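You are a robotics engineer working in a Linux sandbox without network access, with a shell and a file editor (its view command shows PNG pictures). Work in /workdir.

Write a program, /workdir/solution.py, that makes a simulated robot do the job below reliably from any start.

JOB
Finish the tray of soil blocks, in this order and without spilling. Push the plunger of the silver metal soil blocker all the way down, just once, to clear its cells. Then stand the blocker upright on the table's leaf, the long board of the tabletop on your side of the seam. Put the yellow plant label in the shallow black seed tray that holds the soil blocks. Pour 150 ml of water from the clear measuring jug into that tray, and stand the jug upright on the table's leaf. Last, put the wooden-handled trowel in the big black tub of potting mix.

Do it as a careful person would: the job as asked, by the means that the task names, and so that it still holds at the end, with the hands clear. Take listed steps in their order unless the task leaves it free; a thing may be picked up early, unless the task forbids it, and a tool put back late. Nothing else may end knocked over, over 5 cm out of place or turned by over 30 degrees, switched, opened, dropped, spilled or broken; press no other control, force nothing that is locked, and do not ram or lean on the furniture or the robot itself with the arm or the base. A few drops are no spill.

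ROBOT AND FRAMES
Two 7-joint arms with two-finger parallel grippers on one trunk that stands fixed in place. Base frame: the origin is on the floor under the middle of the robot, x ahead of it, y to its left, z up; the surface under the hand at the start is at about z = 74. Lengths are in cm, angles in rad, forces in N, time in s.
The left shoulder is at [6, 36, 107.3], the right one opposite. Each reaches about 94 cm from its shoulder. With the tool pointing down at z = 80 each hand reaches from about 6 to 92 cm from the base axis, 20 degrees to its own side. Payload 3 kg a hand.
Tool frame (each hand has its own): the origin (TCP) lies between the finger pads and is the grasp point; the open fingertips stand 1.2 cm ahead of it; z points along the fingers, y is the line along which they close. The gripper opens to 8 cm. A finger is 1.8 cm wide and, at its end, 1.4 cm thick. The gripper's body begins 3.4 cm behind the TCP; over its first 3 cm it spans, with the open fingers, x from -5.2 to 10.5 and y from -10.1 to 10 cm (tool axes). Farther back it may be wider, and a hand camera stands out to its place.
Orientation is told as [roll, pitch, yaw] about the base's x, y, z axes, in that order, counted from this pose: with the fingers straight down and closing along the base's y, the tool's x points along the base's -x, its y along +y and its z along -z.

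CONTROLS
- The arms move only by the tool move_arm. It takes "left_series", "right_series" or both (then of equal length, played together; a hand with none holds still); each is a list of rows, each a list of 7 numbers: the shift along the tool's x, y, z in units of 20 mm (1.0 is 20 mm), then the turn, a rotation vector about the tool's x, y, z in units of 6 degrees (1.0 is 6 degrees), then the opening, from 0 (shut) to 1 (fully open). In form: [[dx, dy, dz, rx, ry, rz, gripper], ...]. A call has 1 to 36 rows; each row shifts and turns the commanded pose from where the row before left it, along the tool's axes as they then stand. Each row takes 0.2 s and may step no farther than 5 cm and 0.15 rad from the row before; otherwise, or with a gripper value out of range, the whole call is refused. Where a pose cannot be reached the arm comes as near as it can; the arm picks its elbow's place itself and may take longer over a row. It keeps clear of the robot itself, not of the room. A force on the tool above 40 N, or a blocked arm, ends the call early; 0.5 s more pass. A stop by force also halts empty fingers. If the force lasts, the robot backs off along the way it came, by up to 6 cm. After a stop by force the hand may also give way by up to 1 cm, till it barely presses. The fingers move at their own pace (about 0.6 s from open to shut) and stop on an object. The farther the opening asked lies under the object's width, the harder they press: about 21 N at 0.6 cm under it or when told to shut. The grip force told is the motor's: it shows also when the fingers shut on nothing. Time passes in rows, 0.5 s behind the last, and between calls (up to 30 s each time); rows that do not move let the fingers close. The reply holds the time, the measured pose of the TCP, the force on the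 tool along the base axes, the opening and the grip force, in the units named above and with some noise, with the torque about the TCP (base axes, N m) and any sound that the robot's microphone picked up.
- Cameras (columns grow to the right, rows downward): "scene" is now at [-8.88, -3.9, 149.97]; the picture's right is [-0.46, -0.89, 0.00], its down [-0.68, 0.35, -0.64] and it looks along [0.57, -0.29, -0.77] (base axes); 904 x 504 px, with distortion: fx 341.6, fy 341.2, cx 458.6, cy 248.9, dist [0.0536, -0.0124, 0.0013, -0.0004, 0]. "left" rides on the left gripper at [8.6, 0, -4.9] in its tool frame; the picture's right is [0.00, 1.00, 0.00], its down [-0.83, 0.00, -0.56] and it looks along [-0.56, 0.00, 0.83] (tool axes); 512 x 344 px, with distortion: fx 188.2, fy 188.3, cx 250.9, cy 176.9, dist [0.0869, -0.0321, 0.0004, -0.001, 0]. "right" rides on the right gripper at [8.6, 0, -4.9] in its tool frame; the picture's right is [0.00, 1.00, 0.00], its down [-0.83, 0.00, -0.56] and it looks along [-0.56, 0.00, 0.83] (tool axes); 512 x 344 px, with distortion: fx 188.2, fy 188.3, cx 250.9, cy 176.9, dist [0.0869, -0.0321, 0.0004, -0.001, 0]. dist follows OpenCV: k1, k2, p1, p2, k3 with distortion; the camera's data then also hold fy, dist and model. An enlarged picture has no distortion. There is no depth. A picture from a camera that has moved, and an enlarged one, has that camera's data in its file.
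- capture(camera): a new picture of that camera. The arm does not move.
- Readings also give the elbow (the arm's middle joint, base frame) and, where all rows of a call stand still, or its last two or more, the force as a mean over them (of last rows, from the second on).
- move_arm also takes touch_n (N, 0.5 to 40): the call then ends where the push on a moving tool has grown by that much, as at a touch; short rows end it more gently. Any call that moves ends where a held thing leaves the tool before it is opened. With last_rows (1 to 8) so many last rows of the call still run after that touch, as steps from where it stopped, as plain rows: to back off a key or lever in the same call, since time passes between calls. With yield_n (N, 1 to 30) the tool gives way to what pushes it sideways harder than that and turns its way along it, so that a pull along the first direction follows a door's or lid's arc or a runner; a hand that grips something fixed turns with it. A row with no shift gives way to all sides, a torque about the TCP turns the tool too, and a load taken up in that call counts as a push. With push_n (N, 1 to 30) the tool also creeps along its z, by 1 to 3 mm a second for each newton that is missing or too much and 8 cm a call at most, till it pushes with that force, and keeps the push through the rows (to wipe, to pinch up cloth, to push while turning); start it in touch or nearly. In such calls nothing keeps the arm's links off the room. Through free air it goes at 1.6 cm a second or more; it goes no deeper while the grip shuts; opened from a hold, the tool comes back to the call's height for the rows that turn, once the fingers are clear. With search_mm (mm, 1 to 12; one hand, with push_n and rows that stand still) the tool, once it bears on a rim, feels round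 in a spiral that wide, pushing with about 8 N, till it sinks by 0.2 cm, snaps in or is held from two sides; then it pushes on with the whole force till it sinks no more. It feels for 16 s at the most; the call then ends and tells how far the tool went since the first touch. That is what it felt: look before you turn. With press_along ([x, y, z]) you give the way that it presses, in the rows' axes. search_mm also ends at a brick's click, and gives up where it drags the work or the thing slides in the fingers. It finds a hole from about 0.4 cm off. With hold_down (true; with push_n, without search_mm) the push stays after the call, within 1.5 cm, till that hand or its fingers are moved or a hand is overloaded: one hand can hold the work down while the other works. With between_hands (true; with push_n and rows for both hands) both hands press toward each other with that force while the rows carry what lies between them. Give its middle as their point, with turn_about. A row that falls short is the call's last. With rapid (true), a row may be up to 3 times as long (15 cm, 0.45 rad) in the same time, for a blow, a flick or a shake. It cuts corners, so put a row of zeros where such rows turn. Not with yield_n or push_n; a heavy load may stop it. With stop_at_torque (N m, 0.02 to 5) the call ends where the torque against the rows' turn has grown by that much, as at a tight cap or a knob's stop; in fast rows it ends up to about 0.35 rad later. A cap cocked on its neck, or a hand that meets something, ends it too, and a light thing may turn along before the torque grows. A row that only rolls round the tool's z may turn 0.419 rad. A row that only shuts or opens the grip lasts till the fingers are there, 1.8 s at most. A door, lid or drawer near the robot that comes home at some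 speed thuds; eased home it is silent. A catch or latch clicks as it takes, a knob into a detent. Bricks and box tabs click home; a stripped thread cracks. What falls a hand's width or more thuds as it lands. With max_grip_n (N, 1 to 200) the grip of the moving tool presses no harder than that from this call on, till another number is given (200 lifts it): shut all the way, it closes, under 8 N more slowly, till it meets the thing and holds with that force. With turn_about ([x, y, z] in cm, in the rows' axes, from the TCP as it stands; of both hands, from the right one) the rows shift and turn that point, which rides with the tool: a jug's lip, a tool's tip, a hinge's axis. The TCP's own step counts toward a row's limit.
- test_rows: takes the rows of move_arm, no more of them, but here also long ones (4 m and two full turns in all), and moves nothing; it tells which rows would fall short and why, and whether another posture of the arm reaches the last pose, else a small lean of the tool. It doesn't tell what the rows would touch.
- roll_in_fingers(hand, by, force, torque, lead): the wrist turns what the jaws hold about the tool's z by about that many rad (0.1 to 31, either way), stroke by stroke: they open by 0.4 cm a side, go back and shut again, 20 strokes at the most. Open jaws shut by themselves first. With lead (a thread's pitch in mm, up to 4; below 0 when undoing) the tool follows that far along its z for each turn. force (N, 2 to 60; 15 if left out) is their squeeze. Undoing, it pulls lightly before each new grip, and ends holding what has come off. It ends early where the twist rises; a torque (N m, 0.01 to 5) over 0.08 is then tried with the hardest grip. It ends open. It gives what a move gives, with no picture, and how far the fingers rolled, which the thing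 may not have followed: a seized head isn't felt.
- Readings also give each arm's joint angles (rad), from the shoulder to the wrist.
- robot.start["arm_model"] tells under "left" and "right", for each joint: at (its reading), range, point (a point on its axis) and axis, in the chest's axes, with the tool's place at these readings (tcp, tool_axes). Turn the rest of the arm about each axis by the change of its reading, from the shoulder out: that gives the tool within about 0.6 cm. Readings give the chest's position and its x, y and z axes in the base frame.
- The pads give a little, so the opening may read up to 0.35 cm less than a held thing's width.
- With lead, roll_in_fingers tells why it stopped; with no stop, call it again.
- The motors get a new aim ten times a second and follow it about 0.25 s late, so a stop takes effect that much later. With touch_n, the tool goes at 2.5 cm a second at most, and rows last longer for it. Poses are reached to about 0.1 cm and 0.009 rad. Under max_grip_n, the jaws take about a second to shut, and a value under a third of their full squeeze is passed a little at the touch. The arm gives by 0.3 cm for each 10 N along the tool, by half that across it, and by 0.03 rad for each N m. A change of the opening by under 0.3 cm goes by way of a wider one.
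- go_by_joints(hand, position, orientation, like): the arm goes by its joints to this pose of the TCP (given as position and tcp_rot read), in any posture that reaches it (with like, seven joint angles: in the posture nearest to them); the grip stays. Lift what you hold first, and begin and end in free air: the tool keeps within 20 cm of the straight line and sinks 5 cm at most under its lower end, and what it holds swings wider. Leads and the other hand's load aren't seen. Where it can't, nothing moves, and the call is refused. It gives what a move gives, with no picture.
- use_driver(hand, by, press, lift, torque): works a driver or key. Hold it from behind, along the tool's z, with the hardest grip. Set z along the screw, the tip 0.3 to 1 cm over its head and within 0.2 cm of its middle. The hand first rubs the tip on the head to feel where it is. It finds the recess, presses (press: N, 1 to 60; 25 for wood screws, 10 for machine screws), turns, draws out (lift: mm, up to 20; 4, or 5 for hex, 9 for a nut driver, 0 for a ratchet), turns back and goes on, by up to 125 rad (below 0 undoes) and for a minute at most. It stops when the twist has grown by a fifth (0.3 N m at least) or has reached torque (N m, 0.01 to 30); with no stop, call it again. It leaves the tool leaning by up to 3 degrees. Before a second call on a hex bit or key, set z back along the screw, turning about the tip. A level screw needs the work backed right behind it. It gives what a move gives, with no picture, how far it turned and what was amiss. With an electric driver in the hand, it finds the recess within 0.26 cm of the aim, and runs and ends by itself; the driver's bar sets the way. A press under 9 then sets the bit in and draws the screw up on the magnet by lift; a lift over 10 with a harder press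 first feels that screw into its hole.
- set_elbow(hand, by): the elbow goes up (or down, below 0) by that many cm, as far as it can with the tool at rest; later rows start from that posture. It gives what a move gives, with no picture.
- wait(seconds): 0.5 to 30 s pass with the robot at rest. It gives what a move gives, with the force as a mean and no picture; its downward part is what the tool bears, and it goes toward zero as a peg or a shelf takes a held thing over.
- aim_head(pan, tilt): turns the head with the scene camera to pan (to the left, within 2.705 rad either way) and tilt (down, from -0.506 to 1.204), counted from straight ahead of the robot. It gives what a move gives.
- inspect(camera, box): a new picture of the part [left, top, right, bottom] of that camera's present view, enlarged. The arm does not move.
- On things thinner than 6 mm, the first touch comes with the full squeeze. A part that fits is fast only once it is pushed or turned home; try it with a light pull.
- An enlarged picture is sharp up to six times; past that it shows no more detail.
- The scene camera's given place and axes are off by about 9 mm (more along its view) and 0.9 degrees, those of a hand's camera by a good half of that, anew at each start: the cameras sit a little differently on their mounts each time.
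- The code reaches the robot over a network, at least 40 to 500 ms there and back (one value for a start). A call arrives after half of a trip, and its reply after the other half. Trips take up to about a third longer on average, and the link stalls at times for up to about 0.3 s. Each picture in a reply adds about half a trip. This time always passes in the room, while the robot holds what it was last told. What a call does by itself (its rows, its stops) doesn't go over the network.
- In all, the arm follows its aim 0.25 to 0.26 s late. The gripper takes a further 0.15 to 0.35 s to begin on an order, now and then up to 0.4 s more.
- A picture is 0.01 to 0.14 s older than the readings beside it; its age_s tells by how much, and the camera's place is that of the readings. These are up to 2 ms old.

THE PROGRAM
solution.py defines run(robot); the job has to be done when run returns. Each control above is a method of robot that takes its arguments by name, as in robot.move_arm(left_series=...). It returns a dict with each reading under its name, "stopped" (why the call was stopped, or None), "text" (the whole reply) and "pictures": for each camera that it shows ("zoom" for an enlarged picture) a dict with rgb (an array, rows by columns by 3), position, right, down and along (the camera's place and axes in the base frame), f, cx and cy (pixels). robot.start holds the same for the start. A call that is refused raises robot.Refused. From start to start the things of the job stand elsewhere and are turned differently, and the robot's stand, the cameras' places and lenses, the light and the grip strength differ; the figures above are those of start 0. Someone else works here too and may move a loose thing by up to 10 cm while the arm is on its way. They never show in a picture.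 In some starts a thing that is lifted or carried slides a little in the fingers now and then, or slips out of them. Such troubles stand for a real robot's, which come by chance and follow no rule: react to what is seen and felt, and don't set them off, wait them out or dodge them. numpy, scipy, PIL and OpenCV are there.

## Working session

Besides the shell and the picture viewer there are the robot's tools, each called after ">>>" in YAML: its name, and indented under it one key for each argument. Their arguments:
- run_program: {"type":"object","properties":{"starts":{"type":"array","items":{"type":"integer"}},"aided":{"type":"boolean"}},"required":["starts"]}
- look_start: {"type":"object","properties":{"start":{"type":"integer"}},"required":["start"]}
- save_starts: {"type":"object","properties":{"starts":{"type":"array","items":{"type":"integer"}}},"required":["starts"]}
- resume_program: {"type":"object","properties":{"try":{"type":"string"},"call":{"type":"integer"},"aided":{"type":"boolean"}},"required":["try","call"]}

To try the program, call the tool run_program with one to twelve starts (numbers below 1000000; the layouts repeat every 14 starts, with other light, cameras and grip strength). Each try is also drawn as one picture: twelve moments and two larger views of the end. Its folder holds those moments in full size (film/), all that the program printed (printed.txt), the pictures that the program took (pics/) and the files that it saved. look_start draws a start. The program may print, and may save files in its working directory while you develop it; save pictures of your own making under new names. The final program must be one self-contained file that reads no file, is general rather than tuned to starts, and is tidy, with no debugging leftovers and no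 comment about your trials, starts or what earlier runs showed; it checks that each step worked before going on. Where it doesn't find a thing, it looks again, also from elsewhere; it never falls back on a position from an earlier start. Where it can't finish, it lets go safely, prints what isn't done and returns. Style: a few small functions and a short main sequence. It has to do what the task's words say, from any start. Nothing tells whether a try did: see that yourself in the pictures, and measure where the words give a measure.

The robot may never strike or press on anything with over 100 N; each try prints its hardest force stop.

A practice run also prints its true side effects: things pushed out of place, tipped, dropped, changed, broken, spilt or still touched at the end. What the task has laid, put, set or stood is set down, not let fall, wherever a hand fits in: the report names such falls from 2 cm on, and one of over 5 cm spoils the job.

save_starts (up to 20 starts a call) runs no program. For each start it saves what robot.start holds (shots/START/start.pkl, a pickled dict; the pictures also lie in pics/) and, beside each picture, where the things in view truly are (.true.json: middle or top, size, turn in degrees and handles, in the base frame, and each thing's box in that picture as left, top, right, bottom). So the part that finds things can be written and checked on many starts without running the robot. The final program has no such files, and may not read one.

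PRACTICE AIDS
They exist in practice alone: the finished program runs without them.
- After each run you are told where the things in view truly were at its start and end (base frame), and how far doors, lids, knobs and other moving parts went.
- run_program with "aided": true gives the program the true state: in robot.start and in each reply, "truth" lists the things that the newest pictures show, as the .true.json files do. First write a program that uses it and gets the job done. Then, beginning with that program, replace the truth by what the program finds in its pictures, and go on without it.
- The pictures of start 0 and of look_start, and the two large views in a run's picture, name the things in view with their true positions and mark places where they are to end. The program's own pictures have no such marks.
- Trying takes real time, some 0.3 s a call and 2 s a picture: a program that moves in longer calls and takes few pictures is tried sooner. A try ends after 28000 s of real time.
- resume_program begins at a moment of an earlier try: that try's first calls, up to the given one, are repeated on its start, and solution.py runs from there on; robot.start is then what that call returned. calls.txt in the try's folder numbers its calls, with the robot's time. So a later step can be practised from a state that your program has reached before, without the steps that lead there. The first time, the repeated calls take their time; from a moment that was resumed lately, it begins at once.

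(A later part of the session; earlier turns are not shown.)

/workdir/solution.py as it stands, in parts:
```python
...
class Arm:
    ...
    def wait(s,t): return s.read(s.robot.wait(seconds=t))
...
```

View /workdir/runs/009_start2/film.png

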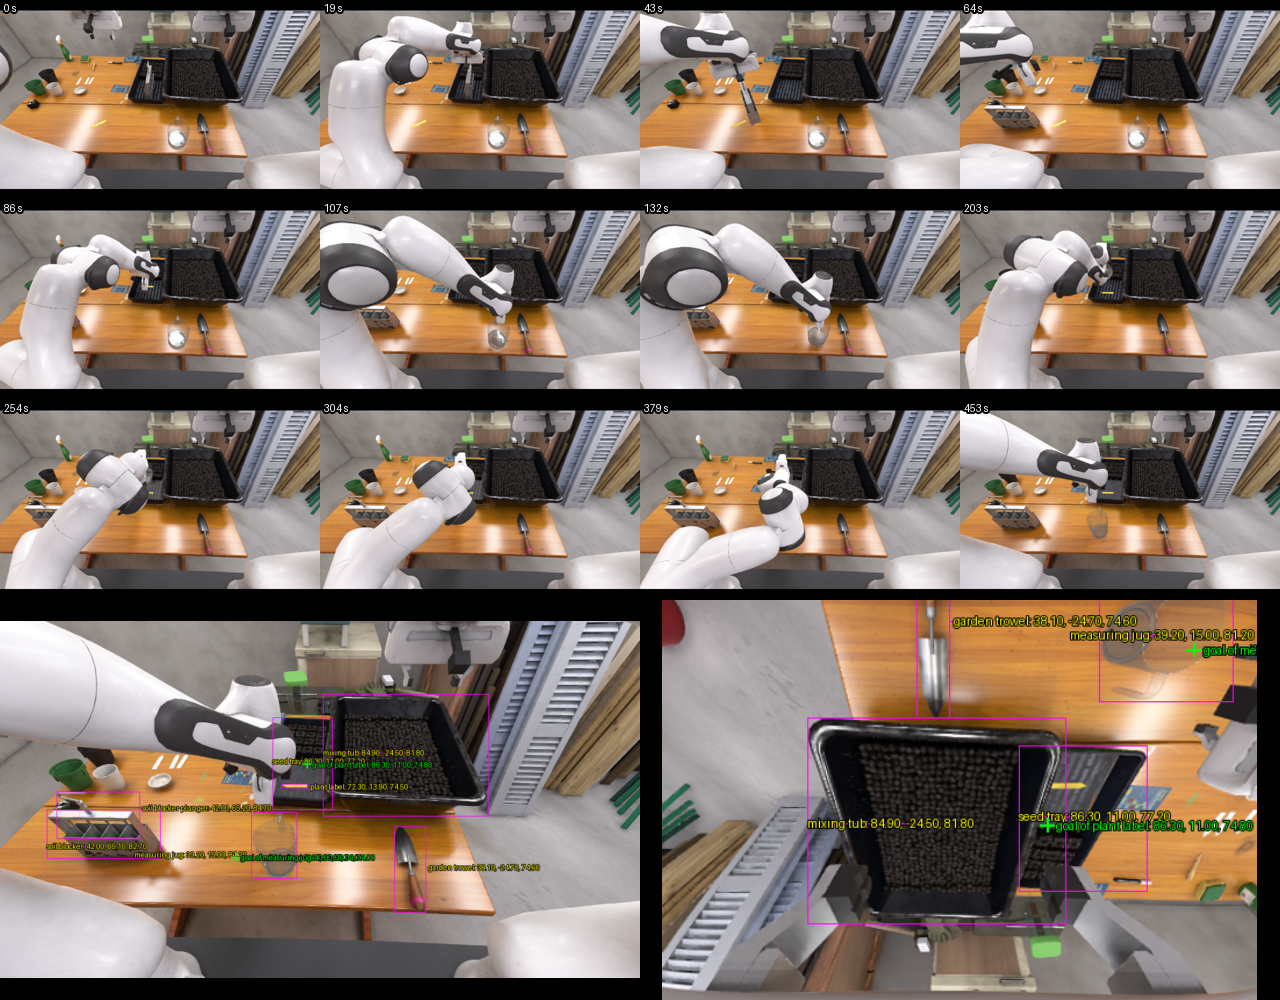

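```bash
cd /workdir; cat > dev/motion.py <<'EOF'
import numpy as np
from scipy.spatial.transform import Rotation

TABLE = 74.0
DOWN = np.diag([-1.0, 1.0, -1.0])

def wrap(angle):
    return (angle + np.pi) % (2 * np.pi) - np.pi

def heading(angle):
    return np.array([np.cos(angle), np.sin(angle)])

def axes(pose):
    return Rotation.from_euler("xyz", pose[3:]).as_matrix() @ DOWN

def at(xy, z, yaw, roll=0.0, pitch=0.0):
    return np.array([xy[0], xy[1], z, roll, pitch, yaw])

class Hand:
    def __init__(self, robot, side):
        self.robot, self.side = robot, side
        self.sign = 1 if side == "left" else -1
        self.shoulder = np.array([6.0, 36.0 * self.sign])
        self.opening = 1.0
        self.read(robot.start)

    def read(self, reply):
        self.pose = np.r_[reply[self.side + "_position"], reply[self.side + "_tcp_rot"]]
        self.gap = reply[self.side + "_finger_gap"]
        return reply

    def polar(self, pose):
        dx, dy = pose[:2] - self.shoulder
        bearing = np.arctan2(dy, dx)
        return np.r_[np.hypot(dx, dy), bearing, pose[2:5], wrap(pose[5] - bearing + self.sign * np.pi / 4)]

    def rows(self, poses, step, turn):
        rows, last = [], self.pose
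        for goal in poses:
            a, b = self.polar(last), self.polar(goal)
            d = b - a
            length = np.linalg.norm([d[0], d[1] * max(a[0], b[0]), d[2]])
            count = int(max(length / step, np.linalg.norm([d[3], d[4], d[5] + d[1]]) / turn)) + 1
            for r, bearing, z, roll, pitch, twist in np.linspace(a, b, count + 1)[1:]:
                pose = at(self.shoulder + r * heading(bearing), z, twist + bearing - self.sign * np.pi / 4, roll, pitch)
                frame = axes(last).T
                spin = Rotation.from_matrix(frame @ axes(pose)).as_rotvec(degrees=True)
                rows.append(np.r_[frame @ (pose - last)[:3] / 2, spin / 6, self.opening].tolist())
                last = pose
        return rows

    def play(self, rows, **options):
        for i in range(0, len(rows), 36):
            reply = self.read(self.robot.move_arm(**{self.side + "_series": rows[i:i + 36]}, **options))
            if reply["stopped"]:
                return reply["stopped"]

    def move(self, *poses, step=3.5, turn=0.13, **options):
        return self.play(self.rows(poses, step, turn), **options)

    def level(self, z, **options):
        return self.move(np.r_[self.pose[:2], z, self.pose[3:]], **options)

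    def reaches(self, *poses):
        rows = self.rows(poses, 12, 0.6)
        return "would fall short" not in self.robot.test_rows(**{self.side + "_series": rows})["text"]

    def jaws(self, opening):
        self.opening = opening
        self.play([[0] * 6 + [opening]] * 4)

    def load(self, seconds):
        return -self.read(self.robot.wait(seconds=seconds))[self.side + "_mean force"][2]

    def look(self):
        return self.robot.capture(camera=self.side)["pictures"][self.side]

    def park(self):
        self.level(max(self.pose[2], 108))
        self.move(at([48, 52 * self.sign], 120, 0))
EOF
cat > dev/spy.py <<'EOF'

import pickle as _pk, time as _tm
class Spy:
    """dev only: logs calls, truth changes"""
    def __init__(s,robot):
        s._r=robot; s.start=robot.start; s.Refused=robot.Refused; s.T={}; s.log=[]; s.n=0; s.note(robot.start,'start',{})
    def note(s,r,name,kw):
        for t in r.get('truth') or []:
            if t['name']=='soil block': continue
            o=s.T.get(t['name']); s.T[t['name']]=t
            if o and 'centre' in t and 'yaw' in t and (np.linalg.norm(np.subtract(o['centre'],t['centre']))>.25 or abs(o['tilt']-t['tilt'])>1):
                print('      TRUE',t['name'],t['centre'],t['yaw'],t['tilt'])
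        if r.get('pictures'):
            s.log.append((s.n,name,kw,{k:{a:b for a,b in p.items() if a!='rgb'} for k,p in r['pictures'].items()},dict(s.T),{k:v for k,v in r.items() if k.endswith(('position','tcp_rot'))}))
            _pk.dump(s.log,open('log.pkl','wb'))
    def __getattr__(s,name):
        f=getattr(s._r,name)
        def call(**kw):
            r=f(**kw); s.n+=1
            if name in('move_arm','wait','go_by_joints'):
                h=s.h='left' if 'left_series' in kw else 'right' if 'right_series' in kw else kw.get('hand') or s.h
                extra=[l for l in r['text'].split('\n') if not l.startswith(('time_s','left_','right_','chest','head','left joints','right joints'))]
                print('  #%d'%s.n,name[:4],h[0],r['time_s'],r[h+'_position'],r[h+'_tcp_rot'],r.get(h+'_mean force') or r[h+'_contact_force'],'gap',r[h+'_finger_gap'],r[h+'_gripper_force'],'q',[round(v,1) for v in r[h+'_joint angles']],' | '.join(extra)[:130])
            elif name=='test_rows': print('  #%d'%s.n,r['text'][:200])
            s.note(r,name,kw)
            return r
        return call
EOF
cat > dev/e8.py <<'EOF'

def run(robot):
    robot=Spy(robot)
    L,R=Hand(robot,'left'),Hand(robot,'right')
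    def T(n):
        t=robot.T[n]; c=np.array((t.get('centre') or t['top'])[:2]); y=np.radians(t['yaw'])
        if n=='measuring jug': c=c-1.7*heading(y)
        if n=='garden trowel': y+=np.pi/2
        return np.r_[c,y]
    def survey():
        robot.capture(camera='scene'); robot.inspect(camera='scene',box=[250,190,690,436])
    def approach(name,off,z,hover,yaws,opening,hands):
        H=None
        for k in range(4):
            p=T(name); xy=p[:2]+off*heading(p[2])
            opts=[(h,at(xy,z,p[2]+y)) for h in hands for y in yaws]
            opts=[o for o in opts if abs(o[0].polar(o[1])[5])<2.6]
            opts.sort(key=lambda o:(not 31<o[0].polar(o[1])[0]<77, hands.index(o[0]), abs(o[0].polar(o[1])[5])))
            h,g=opts[0]
            if H and H is not h: H.park()
            H=h; H.opening=opening
            H.reaches(at(xy,110,g[5]),g)
            if k==0: H.move(np.r_[H.pose[:2],110,H.pose[3:]],at(xy,110,g[5])); H.look()
            H.move(at(xy,hover,g[5])); H.look()
            if np.linalg.norm(T(name)[:2]-p[:2])<.3: return H,g
    def grab(name,off,z,hover,yaws,opening,hands,gap):
        for k in range(3):
            H,g=approach(name,off,z,hover,yaws,opening,hands)
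            H.move(g,step=.4,touch_n=3); H.jaws(0)
            H.level(H.pose[2]+2,step=.4)
            if H.gap>gap: return H
            H.jaws(opening); H.level(hover); H.look()
    L.park(); R.park()
    robot.aim_head(pan=.1,tilt=.9); survey()
    leaf=T('table leaf'); tray=T('seed tray'); tub=T('mixing tub')
    for H in (R,L):
        c=np.array([42,-5]) if H is R else np.array([52,35])
        for y in (-1.3,0,1.3):
            y+=-H.sign*.3
            H.move(at(c-4*heading(y),108,y,0,.25)); H.look()
        if H is R: H.park()
    H,g=approach('soil blocker',0,101.4,108,(0,np.pi),1,[L])
    H.jaws(0); H.level(103); H.level(100,step=.3,touch_n=3); top=H.pose[2]
    H.level(top-5,step=.5)
    H.play([[0]*7]*8,push_n=22)
    H.play([[0,0,0,1/6,0,0,0]]*14+[[0]*7]*3,push_n=22,turn_about=[0,2.7,22])
    H.play([[0,0,0,-1/6,0,0,0]]*14+[[0]*7]*2,push_n=22,turn_about=[0,2.7,22])
    H.level(105,step=.6)
    H=grab('soil blocker',0,99.7,108,(0,np.pi),.6,[L],.3)
    H.load(2); H.level(108,step=1); H.look()
    H.move(at(leaf[:2]+[0,45],108,0),step=2.5); H.look()
    H.level(101.5,step=1.5); H.level(97,step=.3,touch_n=3); H.jaws(.6); H.level(110); H.look()
    H.park(); survey()
    H=grab('plant label',0,75,85,(0,np.pi),.6,[L,R],1)
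    H.level(95); H.look()
    spot=tray[:2]+9*heading(tray[2])+[0,3]
    H.move(at(spot,95,tray[2]+H.sign*np.pi/2),step=2.5); H.look()
    H.level(79); H.level(74,step=.3,touch_n=2.5); H.jaws(.45); H.level(100); H.look()
    H.park(); survey()
    H=grab('measuring jug',8,85.6,98,(-np.pi/2,np.pi/2),1,[L,R],4)
    s=np.sign(wrap(T('measuring jug')[2]-H.pose[5]))
    H.level(90,step=.6); H.look()
    mid=np.array([leaf[0]+8,tray[1]+4])
    H.move(at(mid,94,-s*np.pi/2),step=1.5,turn=.07); H.look()
    lip=tray[:2]+17*heading(tray[2])+[0,3]
    def pp(a,z):
        a=np.radians(a); return at(lip+[15*np.cos(a)+2.9*np.sin(a),0],z+15*np.sin(a)-2.9*np.cos(a),-s*np.pi/2,s*a)
    H.move(pp(25,95),pp(45,89),step=1.5,turn=.04); w0=H.load(15); H.look()
    H.move(pp(61,84),step=1,turn=.02); H.load(6)
    H.move(pp(45,89),step=1,turn=.05); print('POURED',w0,(w0-H.load(15))/.00981); H.look()
    H.move(pp(25,95),at(mid,94,-s*np.pi/2,-s*.05),step=1.5,turn=.05); H.look()
    H.level(88,step=1); H.level(84,step=.25,touch_n=3); H.jaws(1); H.level(100); H.look()
    H.park(); survey()
    H=grab('garden trowel',-6,75.4,90,(0,np.pi),.8,[R,L],1)
    H.load(2); H.level(95,step=2); H.look()
    H.move(at(tub[:2]-[9,0],95,0),step=2.5); H.look()
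    H.level(74,step=.5,touch_n=2.5); H.jaws(.6); H.level(100); H.look()
    H.park(); survey()
    print('\n'*1200)
EOF
cat dev/motion.py dev/spy.py dev/e8.py > solution.py
```

```text
(no output)
```

>>> run_program:
  starts: [0,1,6,11]
  aided: true

```text
start 0: the program ran to its end; ended at 299 s after 133 calls; force stops 0; side effects: trowel was dropped, not set down; garden trowel was let fall 7 cm into its place; picture: runs/010_start0/film.png
truly, at the start (base frame, cm): soil blocker plunger middle [69.4, 1.8, 85.1], slid to -0.0 (shut 0.0, open 5.3); soil blocker middle [69.3, 1.8, 83.2], turned -180.0 degrees; table leaf top [35.0, 20.0, 74.0], turned -180.0 degrees; plant label middle [27.6, 17.9, 74.1], turned -97.0 degrees; seed tray middle [81.3, 1.0, 77.2], turned 176.0 degrees; measuring jug middle [35.0, -6.6, 81.2], turned -108.0 degrees; garden trowel middle [33.1, -34.7, 74.6], turned -90.0 degrees; mixing tub middle [79.9, -34.5, 81.8], turned 178.0 degrees
truly, at the end (base frame, cm): soil blocker plunger middle [35.2, 65.0, 84.7], slid to -0.0 (shut 0.0, open 5.3); soil blocker middle [35.1, 65.0, 82.7], turned 180.0 degrees; table leaf top [35.0, 20.0, 74.0], turned -180.0 degrees; plant label middle [72.2, 4.4, 74.5], turned -94.0 degrees; seed tray middle [81.3, 1.0, 77.2], turned 176.0 degrees; measuring jug middle [36.8, 5.2, 81.2], turned 2.0 degrees; garden trowel middle [41.2, -34.1, 74.6], turned -38.0 degrees; mixing tub middle [79.9, -34.5, 81.8], turned 178.0 degrees
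truly, parts that move: soil blocker plunger slides from 0 (shut) to 53 (open) mm: -0 at the start, -0 to 53 on the way, -0 at the end
0 [39.38, -37.22, 86.01] [0.019, 0.002, -2.188] [-0.4, 0.2, 0.5] gap 2.37 20.6 q [1.0, 1.2, 0.3, 0.7, -0.3, 1.2, -1.0] stopped in row 20 (left hand): the force on the tool changed by as much as was asked; the commanded pose now lies on the row's lin
      TRUE garden trowel [42.1, -33.4, 81.9] -39.0 57
  #126 move l 286.8 [39.42, -37.06, 86.09] [0.009, 0.002, -2.19] [-0.11, -0.12, 1.18] gap 4.74 0.1 q [1.0, 1.2, 0.3, 0.7, -0.3, 1.2, -1.0] 
      TRUE garden trowel [41.2, -34.1, 74.6] -38.0 84
  #127 move l 288.4 [39.25, -36.91, 96.38] [0.005, 0.002, -2.19] [-0.3, 0.1, 0.3] gap 4.74 0.0 q [1.1, 1.2, 0.3, 0.5, -0.2, 1.5, -1.0] left hand out of reach, approached as far as the arm can: row 4 (row 4: the arm is stretched; short by 3.5 cm and 0.0 rad)
  #129 move l 289.5 [39.3, -36.64, 98.12] [0.007, 0.002, -2.191] [0.0, 0.0, -1.5] gap 4.74 0.1 q [1.1, 1.1, 0.2, 0.5, -0.2, 1.5, -1.0] left hand out of reach, approached as far as the arm can: row 1 (row 1: the arm is stretched; short by 1.0 cm and 0.0 rad)
  #130 move l 297.5 [49.46, 50.51, 119.43] [-0.002, -0.003, -0.058] [-0.1, -0.3, -0.7] gap 4.74 0.1 q [0.1, -0.4, -0.4, 2.1, -0.1, 1.4, -0.3] 
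  #131 move l 298.4 [48.01, 51.94, 119.93] [-0.004, -0.003, -0.003] [1.1, -1.1, -0.2] gap 4.74 0.1 q [0.1, -0.4, -0.4, 2.1, -0.1, 1.4, -0.2]

start 1: the program ran to its end; ended at 295 s after 132 calls; force stops 0; side effects: trowel was dropped, not set down; garden trowel was let fall 9 cm into its place; picture: runs/010_start1/film.png
truly, at the start (base frame, cm): soil blocker plunger middle [74.4, 6.8, 85.1], slid to -0.0 (shut 0.0, open 5.3); soil blocker middle [74.3, 6.8, 83.2], turned -180.0 degrees; table leaf top [40.0, 25.0, 74.0], turned 180.0 degrees; plant label middle [43.2, 42.0, 74.1], turned 59.0 degrees; seed tray middle [86.3, 6.0, 77.2], turned 176.0 degrees; measuring jug middle [32.8, -16.0, 81.2], turned 171.0 degrees; garden trowel middle [38.1, -29.7, 74.6], turned -90.0 degrees; mixing tub middle [84.9, -29.5, 81.8], turned 178.0 degrees
truly, at the end (base frame, cm): soil blocker plunger middle [40.1, 70.2, 84.7], slid to -0.0 (shut 0.0, open 5.3); soil blocker middle [40.1, 70.2, 82.7], turned -180.0 degrees; table leaf top [40.0, 25.0, 74.0], turned 180.0 degrees; plant label middle [77.4, 9.7, 74.5], turned 86.0 degrees; seed tray middle [86.3, 6.0, 77.2], turned 176.0 degrees; measuring jug middle [41.5, 10.1, 81.2], turned -1.0 degrees; garden trowel middle [48.2, -29.4, 74.6], turned -23.0 degrees; mixing tub middle [85.1, -29.6, 81.8], turned 178.0 degrees
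truly, parts that move: soil blocker plunger slides from 0 (shut) to 53 (open) mm: -0 at the start, -0 to 53 on the way, -0 at the end
 can: row 10 (row 10: the arm is stretched; short by 0.9 cm and 0.07 rad)
      TRUE garden trowel [48.1, -28.5, 90.4] -25.0 55
  #125 move l 282.2 [47.85, -32.59, 87.86] [0.003, 0.0, -1.953] [0.2, 0.1, -2.4] gap 2.34 37.6 q [1.2, 1.2, -0.5, 0.7, 0.5, 1.3, -1.1] stopped in row 16 (left hand): the force on the tool changed by as much as was asked; the commanded pose now lies on the row's lin
      TRUE garden trowel [49.0, -28.2, 83.5] -26.0 56
  #126 move l 284.1 [47.19, -32.87, 88.16] [0.014, -0.002, -1.955] [-13.45, 4.08, 3.3] gap 4.6 0.0 q [1.3, 1.2, -0.5, 0.7, 0.5, 1.3, -1.1] 
      TRUE garden trowel [48.2, -29.4, 74.6] -23.0 84
  #127 move l 285.7 [47.91, -32.37, 95.89] [0.005, 0.002, -1.953] [-0.4, -0.9, -0.4] gap 4.84 0.1 q [1.1, 1.2, -0.5, 0.4, 0.4, 1.5, -1.0] left hand out of reach, approached as far as the arm can: row 3 (row 3: the arm is stretched; short by 1.0 cm and 0.0 rad)
  #129 move l 287.0 [47.81, -32.14, 97.77] [0.005, -0.004, -1.951] [0.0, 0.7, 0.5] gap 4.84 0.1 q [1.1, 1.2, -0.3, 0.5, 0.3, 1.5, -1.0] left hand out of reach, approached as far as the arm can: row 1 (row 1: the arm is stretched; short by 1.0 cm and 0.0 rad)
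  #130 move l 294.6 [47.79, 51.61, 120.26] [0.002, -0.002, 0.0] [-0.3, -0.3, 0.9] gap 4.84 0.1 q [0.8, -0.6, -0.9, 2.1, -0.5, 1.5, 0.1]

start 6: the program ran to its end; ended at 330 s after 142 calls; force stops 0; side effects: garden trowel was let fall 3 cm into its place; picture: runs/010_start6/film.png
truly, at the start (base frame, cm): soil blocker plunger middle [74.4, 11.8, 85.1], slid to -0.0 (shut 0.0, open 5.3); soil blocker middle [74.3, 11.8, 83.2], turned -180.0 degrees; table leaf top [40.0, 30.0, 74.0], turned 180.0 degrees; plant label middle [35.2, 43.9, 74.1], turned -9.0 degrees; seed tray middle [86.3, 11.0, 77.2], turned 176.0 degrees; measuring jug middle [36.0, 1.4, 81.2], turned 68.0 degrees; garden trowel middle [38.1, -24.7, 74.6], turned -90.0 degrees; mixing tub middle [84.9, -24.5, 81.8], turned 178.0 degrees
truly, at the end (base frame, cm): soil blocker plunger middle [40.0, 74.6, 84.7], slid to -0.0 (shut 0.0, open 5.3); soil blocker middle [39.9, 74.6, 82.7], turned -180.0 degrees; table leaf top [40.0, 30.0, 74.0], turned 180.0 degrees; plant label middle [77.4, 14.7, 74.5], turned -94.0 degrees; seed tray middle [86.3, 11.0, 77.2], turned 176.0 degrees; measuring jug middle [41.9, 14.9, 81.2], turned -3.0 degrees; garden trowel middle [39.1, -30.6, 74.6], turned -89.0 degrees; mixing tub middle [86.2, -25.0, 81.8], turned 179.0 degrees
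truly, parts that move: soil blocker plunger slides from 0 (shut) to 53 (open) mm: -0 at the start, -0 to 53 on the way, -0 at the end
 0.2] gap 0.02 34.1 q [0.9, 1.3, 0.4, 0.5, -0.4, 1.4, -0.8] left hand out of reach, approached as far as the arm can: row 9 (row 9: the arm is stretched; short by 0.3 cm and 0.017 rad)
  #135 move l 315.7 [48.96, -31.99, 88.0] [0.002, 0.011, -1.911] [-0.2, 0.7, 1.2] gap 0.02 34.0 q [0.8, 1.3, 0.6, 0.6, -0.5, 1.4, -0.8] stopped in row 8 (left hand): the force on the tool changed by as much as was asked; the commanded pose now lies on the row's line
  #136 move l 317.8 [48.26, -32.56, 88.22] [0.005, 0.009, -1.93] [-11.79, -3.4, 3.35] gap 4.71 0.0 q [0.9, 1.3, 0.5, 0.6, -0.5, 1.4, -0.8] 
      TRUE mixing tub [86.2, -25.0, 81.8] 179.0 0
  #137 move l 319.4 [48.86, -31.82, 94.77] [0.004, 0.005, -1.911] [0.1, -0.8, 0.4] gap 4.89 0.0 q [0.9, 1.2, 0.5, 0.5, -0.5, 1.5, -0.8] left hand out of reach, approached as far as the arm can: row 3 (row 3: the arm is stretched; short by 2.0 cm and 0.0 rad)
  #139 move l 321.1 [48.76, -31.74, 96.01] [0.005, 0.005, -1.911] [0.6, 0.1, -0.5] gap 4.89 0.1 q [0.9, 1.2, 0.5, 0.4, -0.5, 1.5, -0.8] left hand out of reach, approached as far as the arm can: row 1 (row 1: the arm is stretched; short by 2.1 cm and 0.0 rad)
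  #140 move l 328.9 [48.17, 52.11, 119.97] [0.002, 0.0, -0.003] [0.1, -0.1, -0.2] gap 4.89 0.1 q [-0.3, -0.3, -0.0, 2.1, -0.0, 1.4, -0.4]

start 11: the program crashed; ended at 145 s after 95 calls; force stops 0; side effects: none; picture: runs/010_start11/film.png
truly, at the start (base frame, cm): soil blocker plunger middle [69.4, 21.8, 85.1], slid to -0.0 (shut 0.0, open 5.3); soil blocker middle [69.3, 21.8, 83.2], turned -180.0 degrees; table leaf top [35.0, 40.0, 74.0], turned -180.0 degrees; plant label middle [22.7, 23.3, 74.1], turned 72.0 degrees; seed tray middle [81.3, 21.0, 77.2], turned 176.0 degrees; measuring jug middle [26.5, 1.3, 81.2], turned 121.0 degrees; garden trowel middle [33.1, -14.7, 74.6], turned -90.0 degrees; mixing tub middle [79.9, -14.5, 81.8], turned 178.0 degrees
truly, at the end (base frame, cm): soil blocker plunger middle [34.8, 87.0, 84.7], slid to -0.0 (shut 0.0, open 5.3); soil blocker middle [34.7, 87.0, 82.7], turned 180.0 degrees; table leaf top [35.0, 40.0, 74.0], turned -180.0 degrees; plant label middle [22.7, 23.3, 74.1], turned 72.0 degrees; seed tray middle [81.3, 21.0, 77.2], turned 176.0 degrees; measuring jug middle [26.5, 1.3, 81.2], turned 121.0 degrees; garden trowel middle [33.1, -14.7, 74.6], turned -90.0 degrees; mixing tub middle [79.9, -14.5, 81.8], turned 178.0 degrees
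truly, parts that move: soil blocker plunger slides from 0 (shut) to 53 (open) mm: -0 at the start, -0 to 53 on the way, -0 at the end
: the arm would meet the other arm; short by 0.3 cm and 0.0 rad; another posture of the arm reaches the last pose)
  #84 move r 132.8 [22.97, 22.99, 109.88] [0.004, -0.002, 1.25] [0.1, 0.6, 0.5] gap 4.81 0.1 q [0.8, 0.2, 0.5, 1.8, -0.1, 1.2, 0.1] right hand out of reach, approached as far as the arm can: row 2 (row 2: the arm would meet the other arm; short by 0.3 cm and 0.0
  #86 move r 134.0 [22.97, 22.99, 109.88] [0.004, -0.002, 1.25] [-0.2, -0.1, -0.2] gap 4.81 0.1 q [0.8, 0.2, 0.5, 1.8, -0.1, 1.2, 0.1] right hand out of reach, approached as far as the arm can: row 1 (row 1: the arm would meet the other arm; short by 2.9 cm and 0.0
  #88 move r 135.2 [22.97, 22.99, 109.88] [0.004, -0.002, 1.25] [-0.7, -1.1, 0.5] gap 4.81 0.1 q [0.8, 0.2, 0.5, 1.8, -0.1, 1.2, 0.1] right hand out of reach, approached as far as the arm can: row 1 (row 1: the arm would meet the other arm; short by 0.5 cm and 0.0
  #89 move r 136.2 [22.97, 22.99, 109.88] [0.004, -0.002, 1.25] [-0.5, 0.8, 0.3] gap 4.81 0.1 q [0.8, 0.2, 0.5, 1.8, -0.1, 1.2, 0.1] right hand out of reach, approached as far as the arm can: row 1 (row 1: the arm would meet the other arm; short by 0.4 cm and 0.0
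  #90 move r 137.1 [22.97, 22.99, 109.88] [0.004, -0.002, 1.25] [0.3, 0.5, 0.8] gap 4.81 0.0 q [0.8, 0.2, 0.5, 1.8, -0.1, 1.2, 0.1] right hand out of reach, approached as far as the arm can: row 1 (row 1: the arm would meet the other arm; short by 0.3 cm and 0.0
  #91 move r 139.4 [22.97, 22.99, 109.88] [0.004, -0.002, 1.25] [-0.03, -0.21, 0.14] gap 0.0 18.5 q [0.8, 0.2, 0.5, 1.8, -0.1, 1.2, 0.1] 
  #92 move r 141.3 [22.98, 23.0, 111.7] [0.004, -0.003, 1.25] [-0.3, -0.3, 0.1] gap 0.0 18.4 q [0.8, 0.2, 0.5, 1.7, -0.1, 1.2, 0.1] 
  #93 move r 143.4 [22.95, 23.02, 111.68] [0.004, -0.002, 1.25] [0.03, -0.01, -0.19] gap 4.81 0.0 q [0.8, 0.2, 0.5, 1.7, -0.1, 1.2, 0.1] 
  #94 move r 144.3 [22.92, 23.01, 110.04] [0.004, -0.002, 1.252] [-0.8, -0.1, -0.3] gap 4.81 0.0 q [0.8, 0.2, 0.5, 1.8, -0.1, 1.2, 0.1] right hand out of reach, approached as far as the arm can: row 1 (row 1: the arm would meet the other arm; short by 1.7 cm and 0.0
Traceback (most recent call last):
  File "solution.py", line 162, in run
    H.level(95); H.look()
    ^^^^^^^
AttributeError: 'NoneType' object has no attribute 'level'
```

```bash
cd /workdir; grep -h POURED runs/010_*/printed.txt; grep -v '^$' runs/010_start6/printed.txt | sed 's/: the force on the tool.*//; s/out of reach, approached as far as the arm can//' | cut -c1-190 | sed -n '12,112p' | sed -E 's/\[-?0\.0[0-9]*, -?0\.0[0-9]*, /[/; s/ move//'
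```

```text
POURED 5.03 135.57594291539246
POURED 5.03 112.13047910295619
POURED 5.0 144.75025484199796
  #20 l 37.5 [49.78, 31.71, 108.02] [0.002, 0.249, 1.0] [0.6, -0.5, -0.1] gap 8.0 0.1 q [-0.0, -0.3, 0.0, 2.3, 0.2, 1.2, 0.9] 
  #22 every row is in reach
  #23 l 41.4 [74.34, 11.77, 110.32] [0.0] [0.2, 0.4, 0.4] gap 8.0 0.0 q [0.2, 0.6, 0.2, 1.1, -0.1, 1.4, 0.4] 
  #25 l 43.1 [74.28, 11.82, 107.92] [0.002] [0.2, 0.0, -0.4] gap 8.0 0.0 q [0.2, 0.6, 0.2, 1.2, -0.1, 1.3, 0.4] 
  #27 l 46.2 [74.28, 11.81, 107.89] [0.002] [0.07, -0.05, 0.06] gap 0.0 28.2 q [0.2, 0.6, 0.2, 1.2, -0.1, 1.3, 0.4] 
  #28 l 47.5 [74.2, 11.76, 102.97] [0.002] [-0.8, 0.5, 0.6] gap 0.0 28.2 q [0.2, 0.6, 0.2, 1.3, -0.1, 1.2, 0.4] 
  #29 l 49.8 [74.28, 11.76, 101.46] [0.002] [1.2, -0.1, 1.0] gap 0.0 28.8 q [0.2, 0.6, 0.2, 1.3, -0.1, 1.2, 0.4] stopped in row 7 (left hand)
  #30 l 52.8 [74.33, 11.78, 97.3] [0.002] [-2.9, 0.6, 13.7] gap 0.0 28.4 q [0.2, 0.7, 0.2, 1.4, -0.1, 1.1, 0.4] 
  #31 l 55.3 [74.32, 11.75, 96.69] [0.002] [-5.02, 0.45, 18.74] gap 0.0 28.3 q [0.2, 0.7, 0.2, 1.4, -0.1, 1.1, 0.4] 
  #32 l 59.6 [74.44, 17.23, 96.14] [-0.248, -0.003, -0.002] [-3.34, 2.53, 22.33] gap 0.0 28.7 q [0.0, 0.6, 0.3, 1.6, 0.1, 1.0, 0.2] 
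      TRUE soil blocker [74.4, 14.0, 83.6] 179.0 15
  #33 l 63.6 [74.39, 11.71, 96.69] [0.0] [-3.37, 1.68, 22.66] gap 0.0 29.0 q [0.2, 0.7, 0.2, 1.4, -0.1, 1.1, 0.4] 
      TRUE soil blocker [74.4, 11.7, 83.2] 179.0 0
  #34 l 67.3 [74.35, 11.75, 103.56] [0.0] [-0.5, 0.5, 0.3] gap 0.0 28.3 q [0.2, 0.6, 0.2, 1.3, -0.1, 1.2, 0.4] 
  #35 every row is in reach
  #36 l 69.1 [74.35, 11.79, 110.06] [-0.019] [-0.6, 0.1, -0.3] gap 4.81 0.1 q [0.2, 0.6, 0.2, 1.1, -0.1, 1.4, 0.4] 
  #38 l 70.8 [74.53, 11.7, 108.02] [-0.017] [0.5, 0.0, -0.5] gap 4.81 0.0 q [0.2, 0.6, 0.2, 1.2, -0.1, 1.4, 0.4] 
  #40 l 76.4 [74.27, 11.65, 99.56] [-0.017] [0.3, 1.3, 0.0] gap 4.81 0.1 q [0.2, 0.6, 0.2, 1.4, -0.1, 1.2, 0.4] 
  #41 l 78.8 [74.27, 11.67, 99.55] [-0.017] [0.01, 0.52, -0.05] gap 0.56 44.2 q [0.2, 0.6, 0.2, 1.4, -0.1, 1.2, 0.4] 
  #42 l 80.9 [74.24, 11.66, 101.51] [-0.017] [0.3, 0.5, -5.7] gap 0.56 43.7 q [0.2, 0.6, 0.2, 1.3, -0.1, 1.2, 0.4] 
      TRUE soil blocker [74.3, 11.7, 85.1] 179.0 0
  #43 wait l 83.7 [74.25, 11.66, 101.49] [-0.017] [-0.01, -0.16, -6.81] gap 0.56 44.3 q [0.2, 0.6, 0.2, 1.3, -0.1, 1.2, 0.4] 
  #44 l 86.0 [74.25, 11.72, 108.01] [-0.017] [-0.1, 0.2, -7.5] gap 0.56 43.5 q [0.2, 0.6, 0.2, 1.2, -0.1, 1.4, 0.4] 
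      TRUE soil blocker [74.4, 11.7, 91.6] 179.0 0
  #46 l 94.6 [39.86, 74.91, 107.85] [0.007] [0.3, -1.2, -6.6] gap 0.56 44.0 q [-0.5, -0.1, -0.3, 2.2, -0.0, 1.1, -0.8] 
      TRUE soil blocker [40.0, 74.7, 91.5] -180.0 1
  #48 l 96.9 [39.81, 74.89, 101.61] [0.007] [-1.0, -0.1, -6.9] gap 0.56 44.6 q [-0.5, -0.0, -0.3, 2.3, -0.0, 0.9, -0.8] 
      TRUE soil blocker [40.0, 74.7, 85.2] -180.0 1
  #49 l 99.9 [39.8, 74.93, 99.11] [0.007] [-0.5, 0.6, -6.2] gap 0.56 43.8 q [-0.5, 0.0, -0.3, 2.3, 0.0, 0.9, -0.9] stopped in row 10 (left hand)
      TRUE soil blocker [39.9, 74.7, 82.7] -180.0 1
  #50 l 102.0 [39.82, 74.91, 99.13] [0.007] [0.0, -0.12, -0.66] gap 4.83 0.1 q [-0.5, 0.0, -0.3, 2.3, 0.0, 0.9, -0.9] 
  #51 l 103.7 [39.8, 74.77, 110.13] [0.007] [-0.6, -0.3, 0.2] gap 4.83 0.0 q [-0.5, -0.1, -0.3, 2.1, -0.0, 1.1, -0.8] 
  #53 l 105.2 [39.78, 74.79, 110.1] [0.007] [0.13, -0.25, 0.22] gap 4.83 0.0 q [-0.5, -0.1, -0.3, 2.1, -0.0, 1.1, -0.8] 
  #54 l 107.7 [47.95, 52.05, 119.85] [0.002] [-0.6, 0.5, -0.2] gap 4.83 0.0 q [-0.3, -0.4, -0.0, 2.1, -0.0, 1.4, -0.4] 
  #57 every row is in reach
  #58 l 111.6 [35.14, 43.87, 109.99] [-0.162] [0.3, -0.5, 0.6] gap 4.83 0.1 q [-0.3, -0.8, 0.0, 2.7, 0.0, 1.3, -0.4] 
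  #60 l 114.6 [35.18, 43.91, 85.2] [-0.16] [0.2, -0.1, 0.2] gap 4.83 0.0 q [-0.3, -0.2, 0.0, 3.0, -0.0, 0.3, -0.4] 
  #62 l 121.4 [35.24, 43.83, 75.22] [-0.152] [0.5, 0.7, 1.1] gap 4.83 0.1 q [-0.3, 0.3, -0.0, 2.9, -0.0, -0.1, -0.4] stopped in row 26 (left hand)
  #63 l 123.5 [35.24, 43.82, 75.23] [-0.152] [0.12, -0.02, 0.28] gap 1.7 44.0 q [-0.3, 0.3, -0.0, 2.9, -0.0, -0.1, -0.4] 
  #64 l 125.5 [35.19, 43.82, 77.22] [-0.152] [0.8, -0.8, -0.2] gap 1.7 44.3 q [-0.3, 0.2, -0.0, 3.0, -0.0, -0.0, -0.4] 
      TRUE plant label [35.2, 43.8, 76.1] -9.0 0
  #65 l 127.6 [35.11, 43.91, 94.91] [-0.154] [0.4, -0.2, 0.3] gap 1.7 44.5 q [-0.3, -0.6, 0.1, 3.0, 0.0, 0.8, -0.4] 
      TRUE plant label [35.1, 43.9, 93.8] -9.0 0
  #67 l 134.0 [77.35, 14.67, 95.3] [-1.637] [0.1, 0.5, -0.2] gap 1.7 43.4 q [0.1, 0.8, 0.3, 1.3, -0.2, 1.1, -1.3] 
      TRUE plant label [77.4, 14.7, 94.1] -94.0 0
  #69 l 136.5 [77.37, 14.65, 79.07] [-1.637] [0.3, 0.3, -0.7] gap 1.7 44.9 q [0.1, 1.0, 0.2, 1.3, -0.2, 0.9, -1.2] 
      TRUE plant label [77.4, 14.7, 77.9] -94.0 0
  #70 l 140.0 [77.41, 14.69, 75.7] [-1.637] [0.3, -0.3, -0.3] gap 1.7 44.2 q [0.1, 1.1, 0.2, 1.2, -0.2, 0.8, -1.2] stopped in row 13 (left hand)
      TRUE plant label [77.4, 14.7, 74.5] -94.0 0
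  #71 l 142.1 [77.4, 14.7, 75.71] [-1.637] [0.3, -0.1, 0.18] gap 3.54 0.1 q [0.1, 1.1, 0.2, 1.2, -0.2, 0.8, -1.2] 
  #72 l 144.4 [77.35, 14.68, 100.01] [-1.637] [-0.7, 0.6, -0.8] gap 3.54 0.0 q [0.1, 0.7, 0.3, 1.2, -0.2, 1.2, -1.3] 
  #74 l 146.3 [77.36, 14.73, 107.95] [-1.637] [-0.1, 0.4, -0.9] gap 3.54 0.0 q [0.1, 0.7, 0.3, 1.0, -0.2, 1.4, -1.3] 
  #75 l 150.6 [47.97, 52.01, 120.08] [0.001] [-0.4, 0.6, 0.2] gap 3.54 0.1 q [-0.3, -0.4, -0.0, 2.1, -0.0, 1.4, -0.4] 
  #78 every row is in reach
  #79 l 156.6 [38.34, 7.23, 109.95] [-0.382] [0.2, 0.0, -0.4] gap 7.97 0.0 q [0.1, -0.4, 0.5, 2.4, 0.2, 1.2, 0.2] 
  #81 l 158.8 [38.26, 7.17, 97.96] [-0.391] [-0.4, -0.4, 0.4] gap 7.97 0.0 q [0.1, -0.2, 0.6, 2.6, 0.2, 0.8, 0.2] 
  #83 l 166.4 [38.23, 7.29, 85.64] [-0.381] [0.1, -0.8, -0.1] gap 7.97 0.1 q [0.1, 0.1, 0.6, 2.6, -0.2, 0.4, 0.5] 
  #84 l 168.6 [38.22, 7.24, 85.62] [-0.384] [-0.39, 0.18, 0.49] gap 4.82 44.2 q [0.1, 0.1, 0.6, 2.6, -0.2, 0.4, 0.5] 
  #85 l 170.7 [38.23, 7.38, 87.54] [-0.382] [0.4, 0.9, -4.9] gap 4.79 41.3 q [0.1, 0.0, 0.6, 2.6, -0.1, 0.5, 0.4] 
      TRUE measuring jug [36.0, 1.8, 82.5] 67.0 3
  #86 l 172.6 [38.29, 7.28, 90.06] [-0.382] [0.3, 0.0, -5.3] gap 4.8 42.3 q [0.1, -0.0, 0.6, 2.6, 0.0, 0.6, 0.3] 
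      TRUE measuring jug [36.1, 1.7, 85.0] 67.0 3
  #88 l 177.6 [48.03, 15.05, 93.88] [-1.569] [-0.6, 0.2, -4.8] gap 4.8 42.4 q [0.0, -0.0, 0.4, 2.5, 0.0, 0.7, -1.1] 
      TRUE measuring jug [42.0, 15.0, 88.9] -1.0 3
  #90 l 186.1 [82.01, 14.99, 97.68] [0.785, 0.009, -1.579] [-0.5, 0.6, -5.2] gap 4.8 41.9 q [0.3, 0.6, -0.1, 1.6, -0.9, 0.1, -0.5] 
      TRUE measuring jug [81.3, 15.1, 89.9] -2.0 48
  #91 wait l 202.0 [82.01, 14.95, 97.69] [0.784, 0.009, -1.58] [-5.0] gap 4.8 42.0 q [0.3, 0.6, -0.1, 1.6, -0.9, 0.1, -0.5] 
  #93 l 206.4 [79.14, 15.06, 95.75] [1.063, -0.004, -1.569] [0.5, -0.3, -4.4] gap 4.8 42.2 q [1.1, 1.2, -1.3, 1.8, -0.8, -0.5, 0.3] 
      TRUE measuring jug [80.6, 15.1, 88.1] -1.0 64
  #94 wait l 213.2 [79.17, 15.16, 95.64] [1.07, -0.002, -1.569] [-3.83] gap 4.79 41.8 q [1.1, 1.2, -1.3, 1.8, -0.8, -0.5, 0.3] 
  #95 l 215.3 [82.01, 15.24, 97.64] [0.787, 0.0, -1.569] [0.2, 0.3, -4.1] gap 4.79 42.1 q [0.3, 0.6, -0.1, 1.6, -0.9, 0.2, -0.5] 
      TRUE measuring jug [81.4, 15.2, 89.8] -1.0 49
  #96 wait l 231.2 [81.98, 15.2, 97.62] [0.787, 0.0, -1.569] [-3.58] gap 4.79 42.3 q [0.3, 0.6, -0.1, 1.6, -0.9, 0.2, -0.5] 
POURED 5.0 144.75025484199796
  #98 l 239.4 [47.9, 15.0, 94.12] [-1.569] [0.4, 0.5, -4.0] gap 4.72 41.1 q [-0.1, -0.0, 0.5, 2.4, 0.0, 0.8, -1.1] 
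      TRUE measuring jug [41.7, 15.0, 89.0] -4.0 1
  #100 l 242.2 [47.95, 14.99, 88.01] [-1.57] [-0.3, 0.3, -3.2] gap 4.72 40.3 q [-0.1, 0.1, 0.5, 2.5, -0.1, 0.6, -1.1] 
      TRUE measuring jug [41.7, 14.9, 82.9] -4.0 1
  #101 l 244.8 [48.0, 14.95, 86.45] [-1.569] [-0.8, 0.4, -3.4] gap 4.72 40.6 q [-0.1, 0.2, 0.5, 2.5, -0.1, 0.6, -1.0] stopped in row 9 (left hand)
      TRUE measuring jug [41.8, 14.9, 81.3] -4.0 1
  #102 l 246.9 [47.99, 14.95, 86.46] [-1.57] [-0.07, -0.13, -0.19] gap 8.02 0.1 q [-0.1, 0.2, 0.5, 2.5, -0.1, 0.6, -1.0] 
  #103 l 248.6 [47.91, 15.03, 99.96] [-1.569] [0.8, 0.2, -0.4] gap 8.02 0.0 q [-0.1, -0.1, 0.5, 2.4, 0.1, 0.9, -1.2] 
  #105 l 250.6 [47.95, 15.05, 108.0] [-1.57] [0.6, 0.0, -0.8] gap 8.02 0.2 q [-0.1, -0.2, 0.5, 2.3, 0.1, 1.1, -1.2] 
  #106 l 254.0 [48.05, 51.96, 119.87] [0.002] [0.1, 0.1, -0.2] gap 8.02 0.1 q [-0.5, -0.4, 0.2, 2.1, 0.1, 1.4, -0.4] 
  #109 every row is in reach
  #110 l 263.0 [31.88, -24.67, 109.85] [3.138] [-0.4, 0.1, 0.9] gap 6.42 0.0 q [0.5, 0.5, 0.9, 1.5, -0.4, 1.3, -1.7] 
  #112 l 265.8 [32.08, -24.74, 90.1] [3.14] [0.3, -0.6, 0.7] gap 6.42 0.0 q [0.5, 0.7, 0.8, 1.7, -0.6, 0.9, -1.6] 
  #114 l 274.4 [32.0, -24.82, 75.57] [3.14] [-0.4, -0.1, -0.4] gap 6.42 0.0 q [0.6, 0.9, 0.6, 1.7, -0.7, 0.7, -1.6] 
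      TRUE garden trowel [39.8, -31.4, 74.6] -84.0 84
  #115 l 275.5 [32.02, -24.86, 75.27] [3.142] [0.0, 0.8, 0.0] gap 6.42 0.2 q [0.6, 0.9, 0.6, 1.7, -0.7, 0.7, -1.6] 
  #116 l 277.9 [32.03, -24.83, 75.25] [3.14] [-0.15, 0.07, -0.04] gap 0.0 31.8 q [0.6, 1.0, 0.6, 1.7, -0.7, 0.7, -1.6] 
  #117 l 280.0 [31.96, -24.84, 77.15] [3.141] [-0.1, -1.0, 0.1] gap 0.0 31.8 q [0.6, 0.9, 0.6, 1.7, -0.7, 0.8, -1.6] 
  #118 l 282.3 [31.96, -24.86, 77.17] [3.141] [0.23, -0.09, -0.05] gap 6.41 0.0 q [0.6, 0.9, 0.6, 1.7, -0.7, 0.8, -1.6] 
  #119 l 284.0 [32.08, -24.82, 90.04] [3.141] [0.1, -0.3, -0.3] gap 6.41 0.1 q [0.5, 0.7, 0.7, 1.7, -0.6, 0.9, -1.6] 
  #121 every row is in reach
  #122 l 287.6 [33.8, -31.94, 110.11] [-3.033] [0.0, 0.3, 0.7] gap 6.41 0.0 q [0.7, 0.8, 0.8, 1.0, -0.5, 1.5, -1.6] 
  #124 l 290.2 [34.0, -32.06, 89.97] [-3.035] [0.1, -0.5, 0.6] gap 6.41 0.0 q [0.7, 0.9, 0.7, 1.3, -0.6, 1.1, -1.6] 
  #126 l 298.8 [33.8, -32.12, 75.88] [-3.035] [0.3, -0.4, 0.3] gap 6.41 0.0 q [0.8, 1.1, 0.6, 1.3, -0.7, 0.9, -1.5] 
  #127 l 299.9 [33.86, -32.16, 75.53] [-3.035] [0.3, 0.9, 0.1] gap 6.41 0.0 q [0.8, 1.1, 0.6, 1.3, -0.7, 0.9, -1.5] 
  #128 l 302.1 [33.83, -32.15, 75.52] [-3.035] [-0.07, -0.02, 0.17] gap 2.31 44.1 q [0.8, 1.1, 0.6, 1.3, -0.7, 0.9, -1.5] 
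  #129 l 304.2 [33.89, -32.11, 77.44] [-3.035] [0.2, 0.1, -1.2] gap 2.31 44.1 q [0.8, 1.1, 0.6, 1.3, -0.7, 0.9, -1.5] 
```

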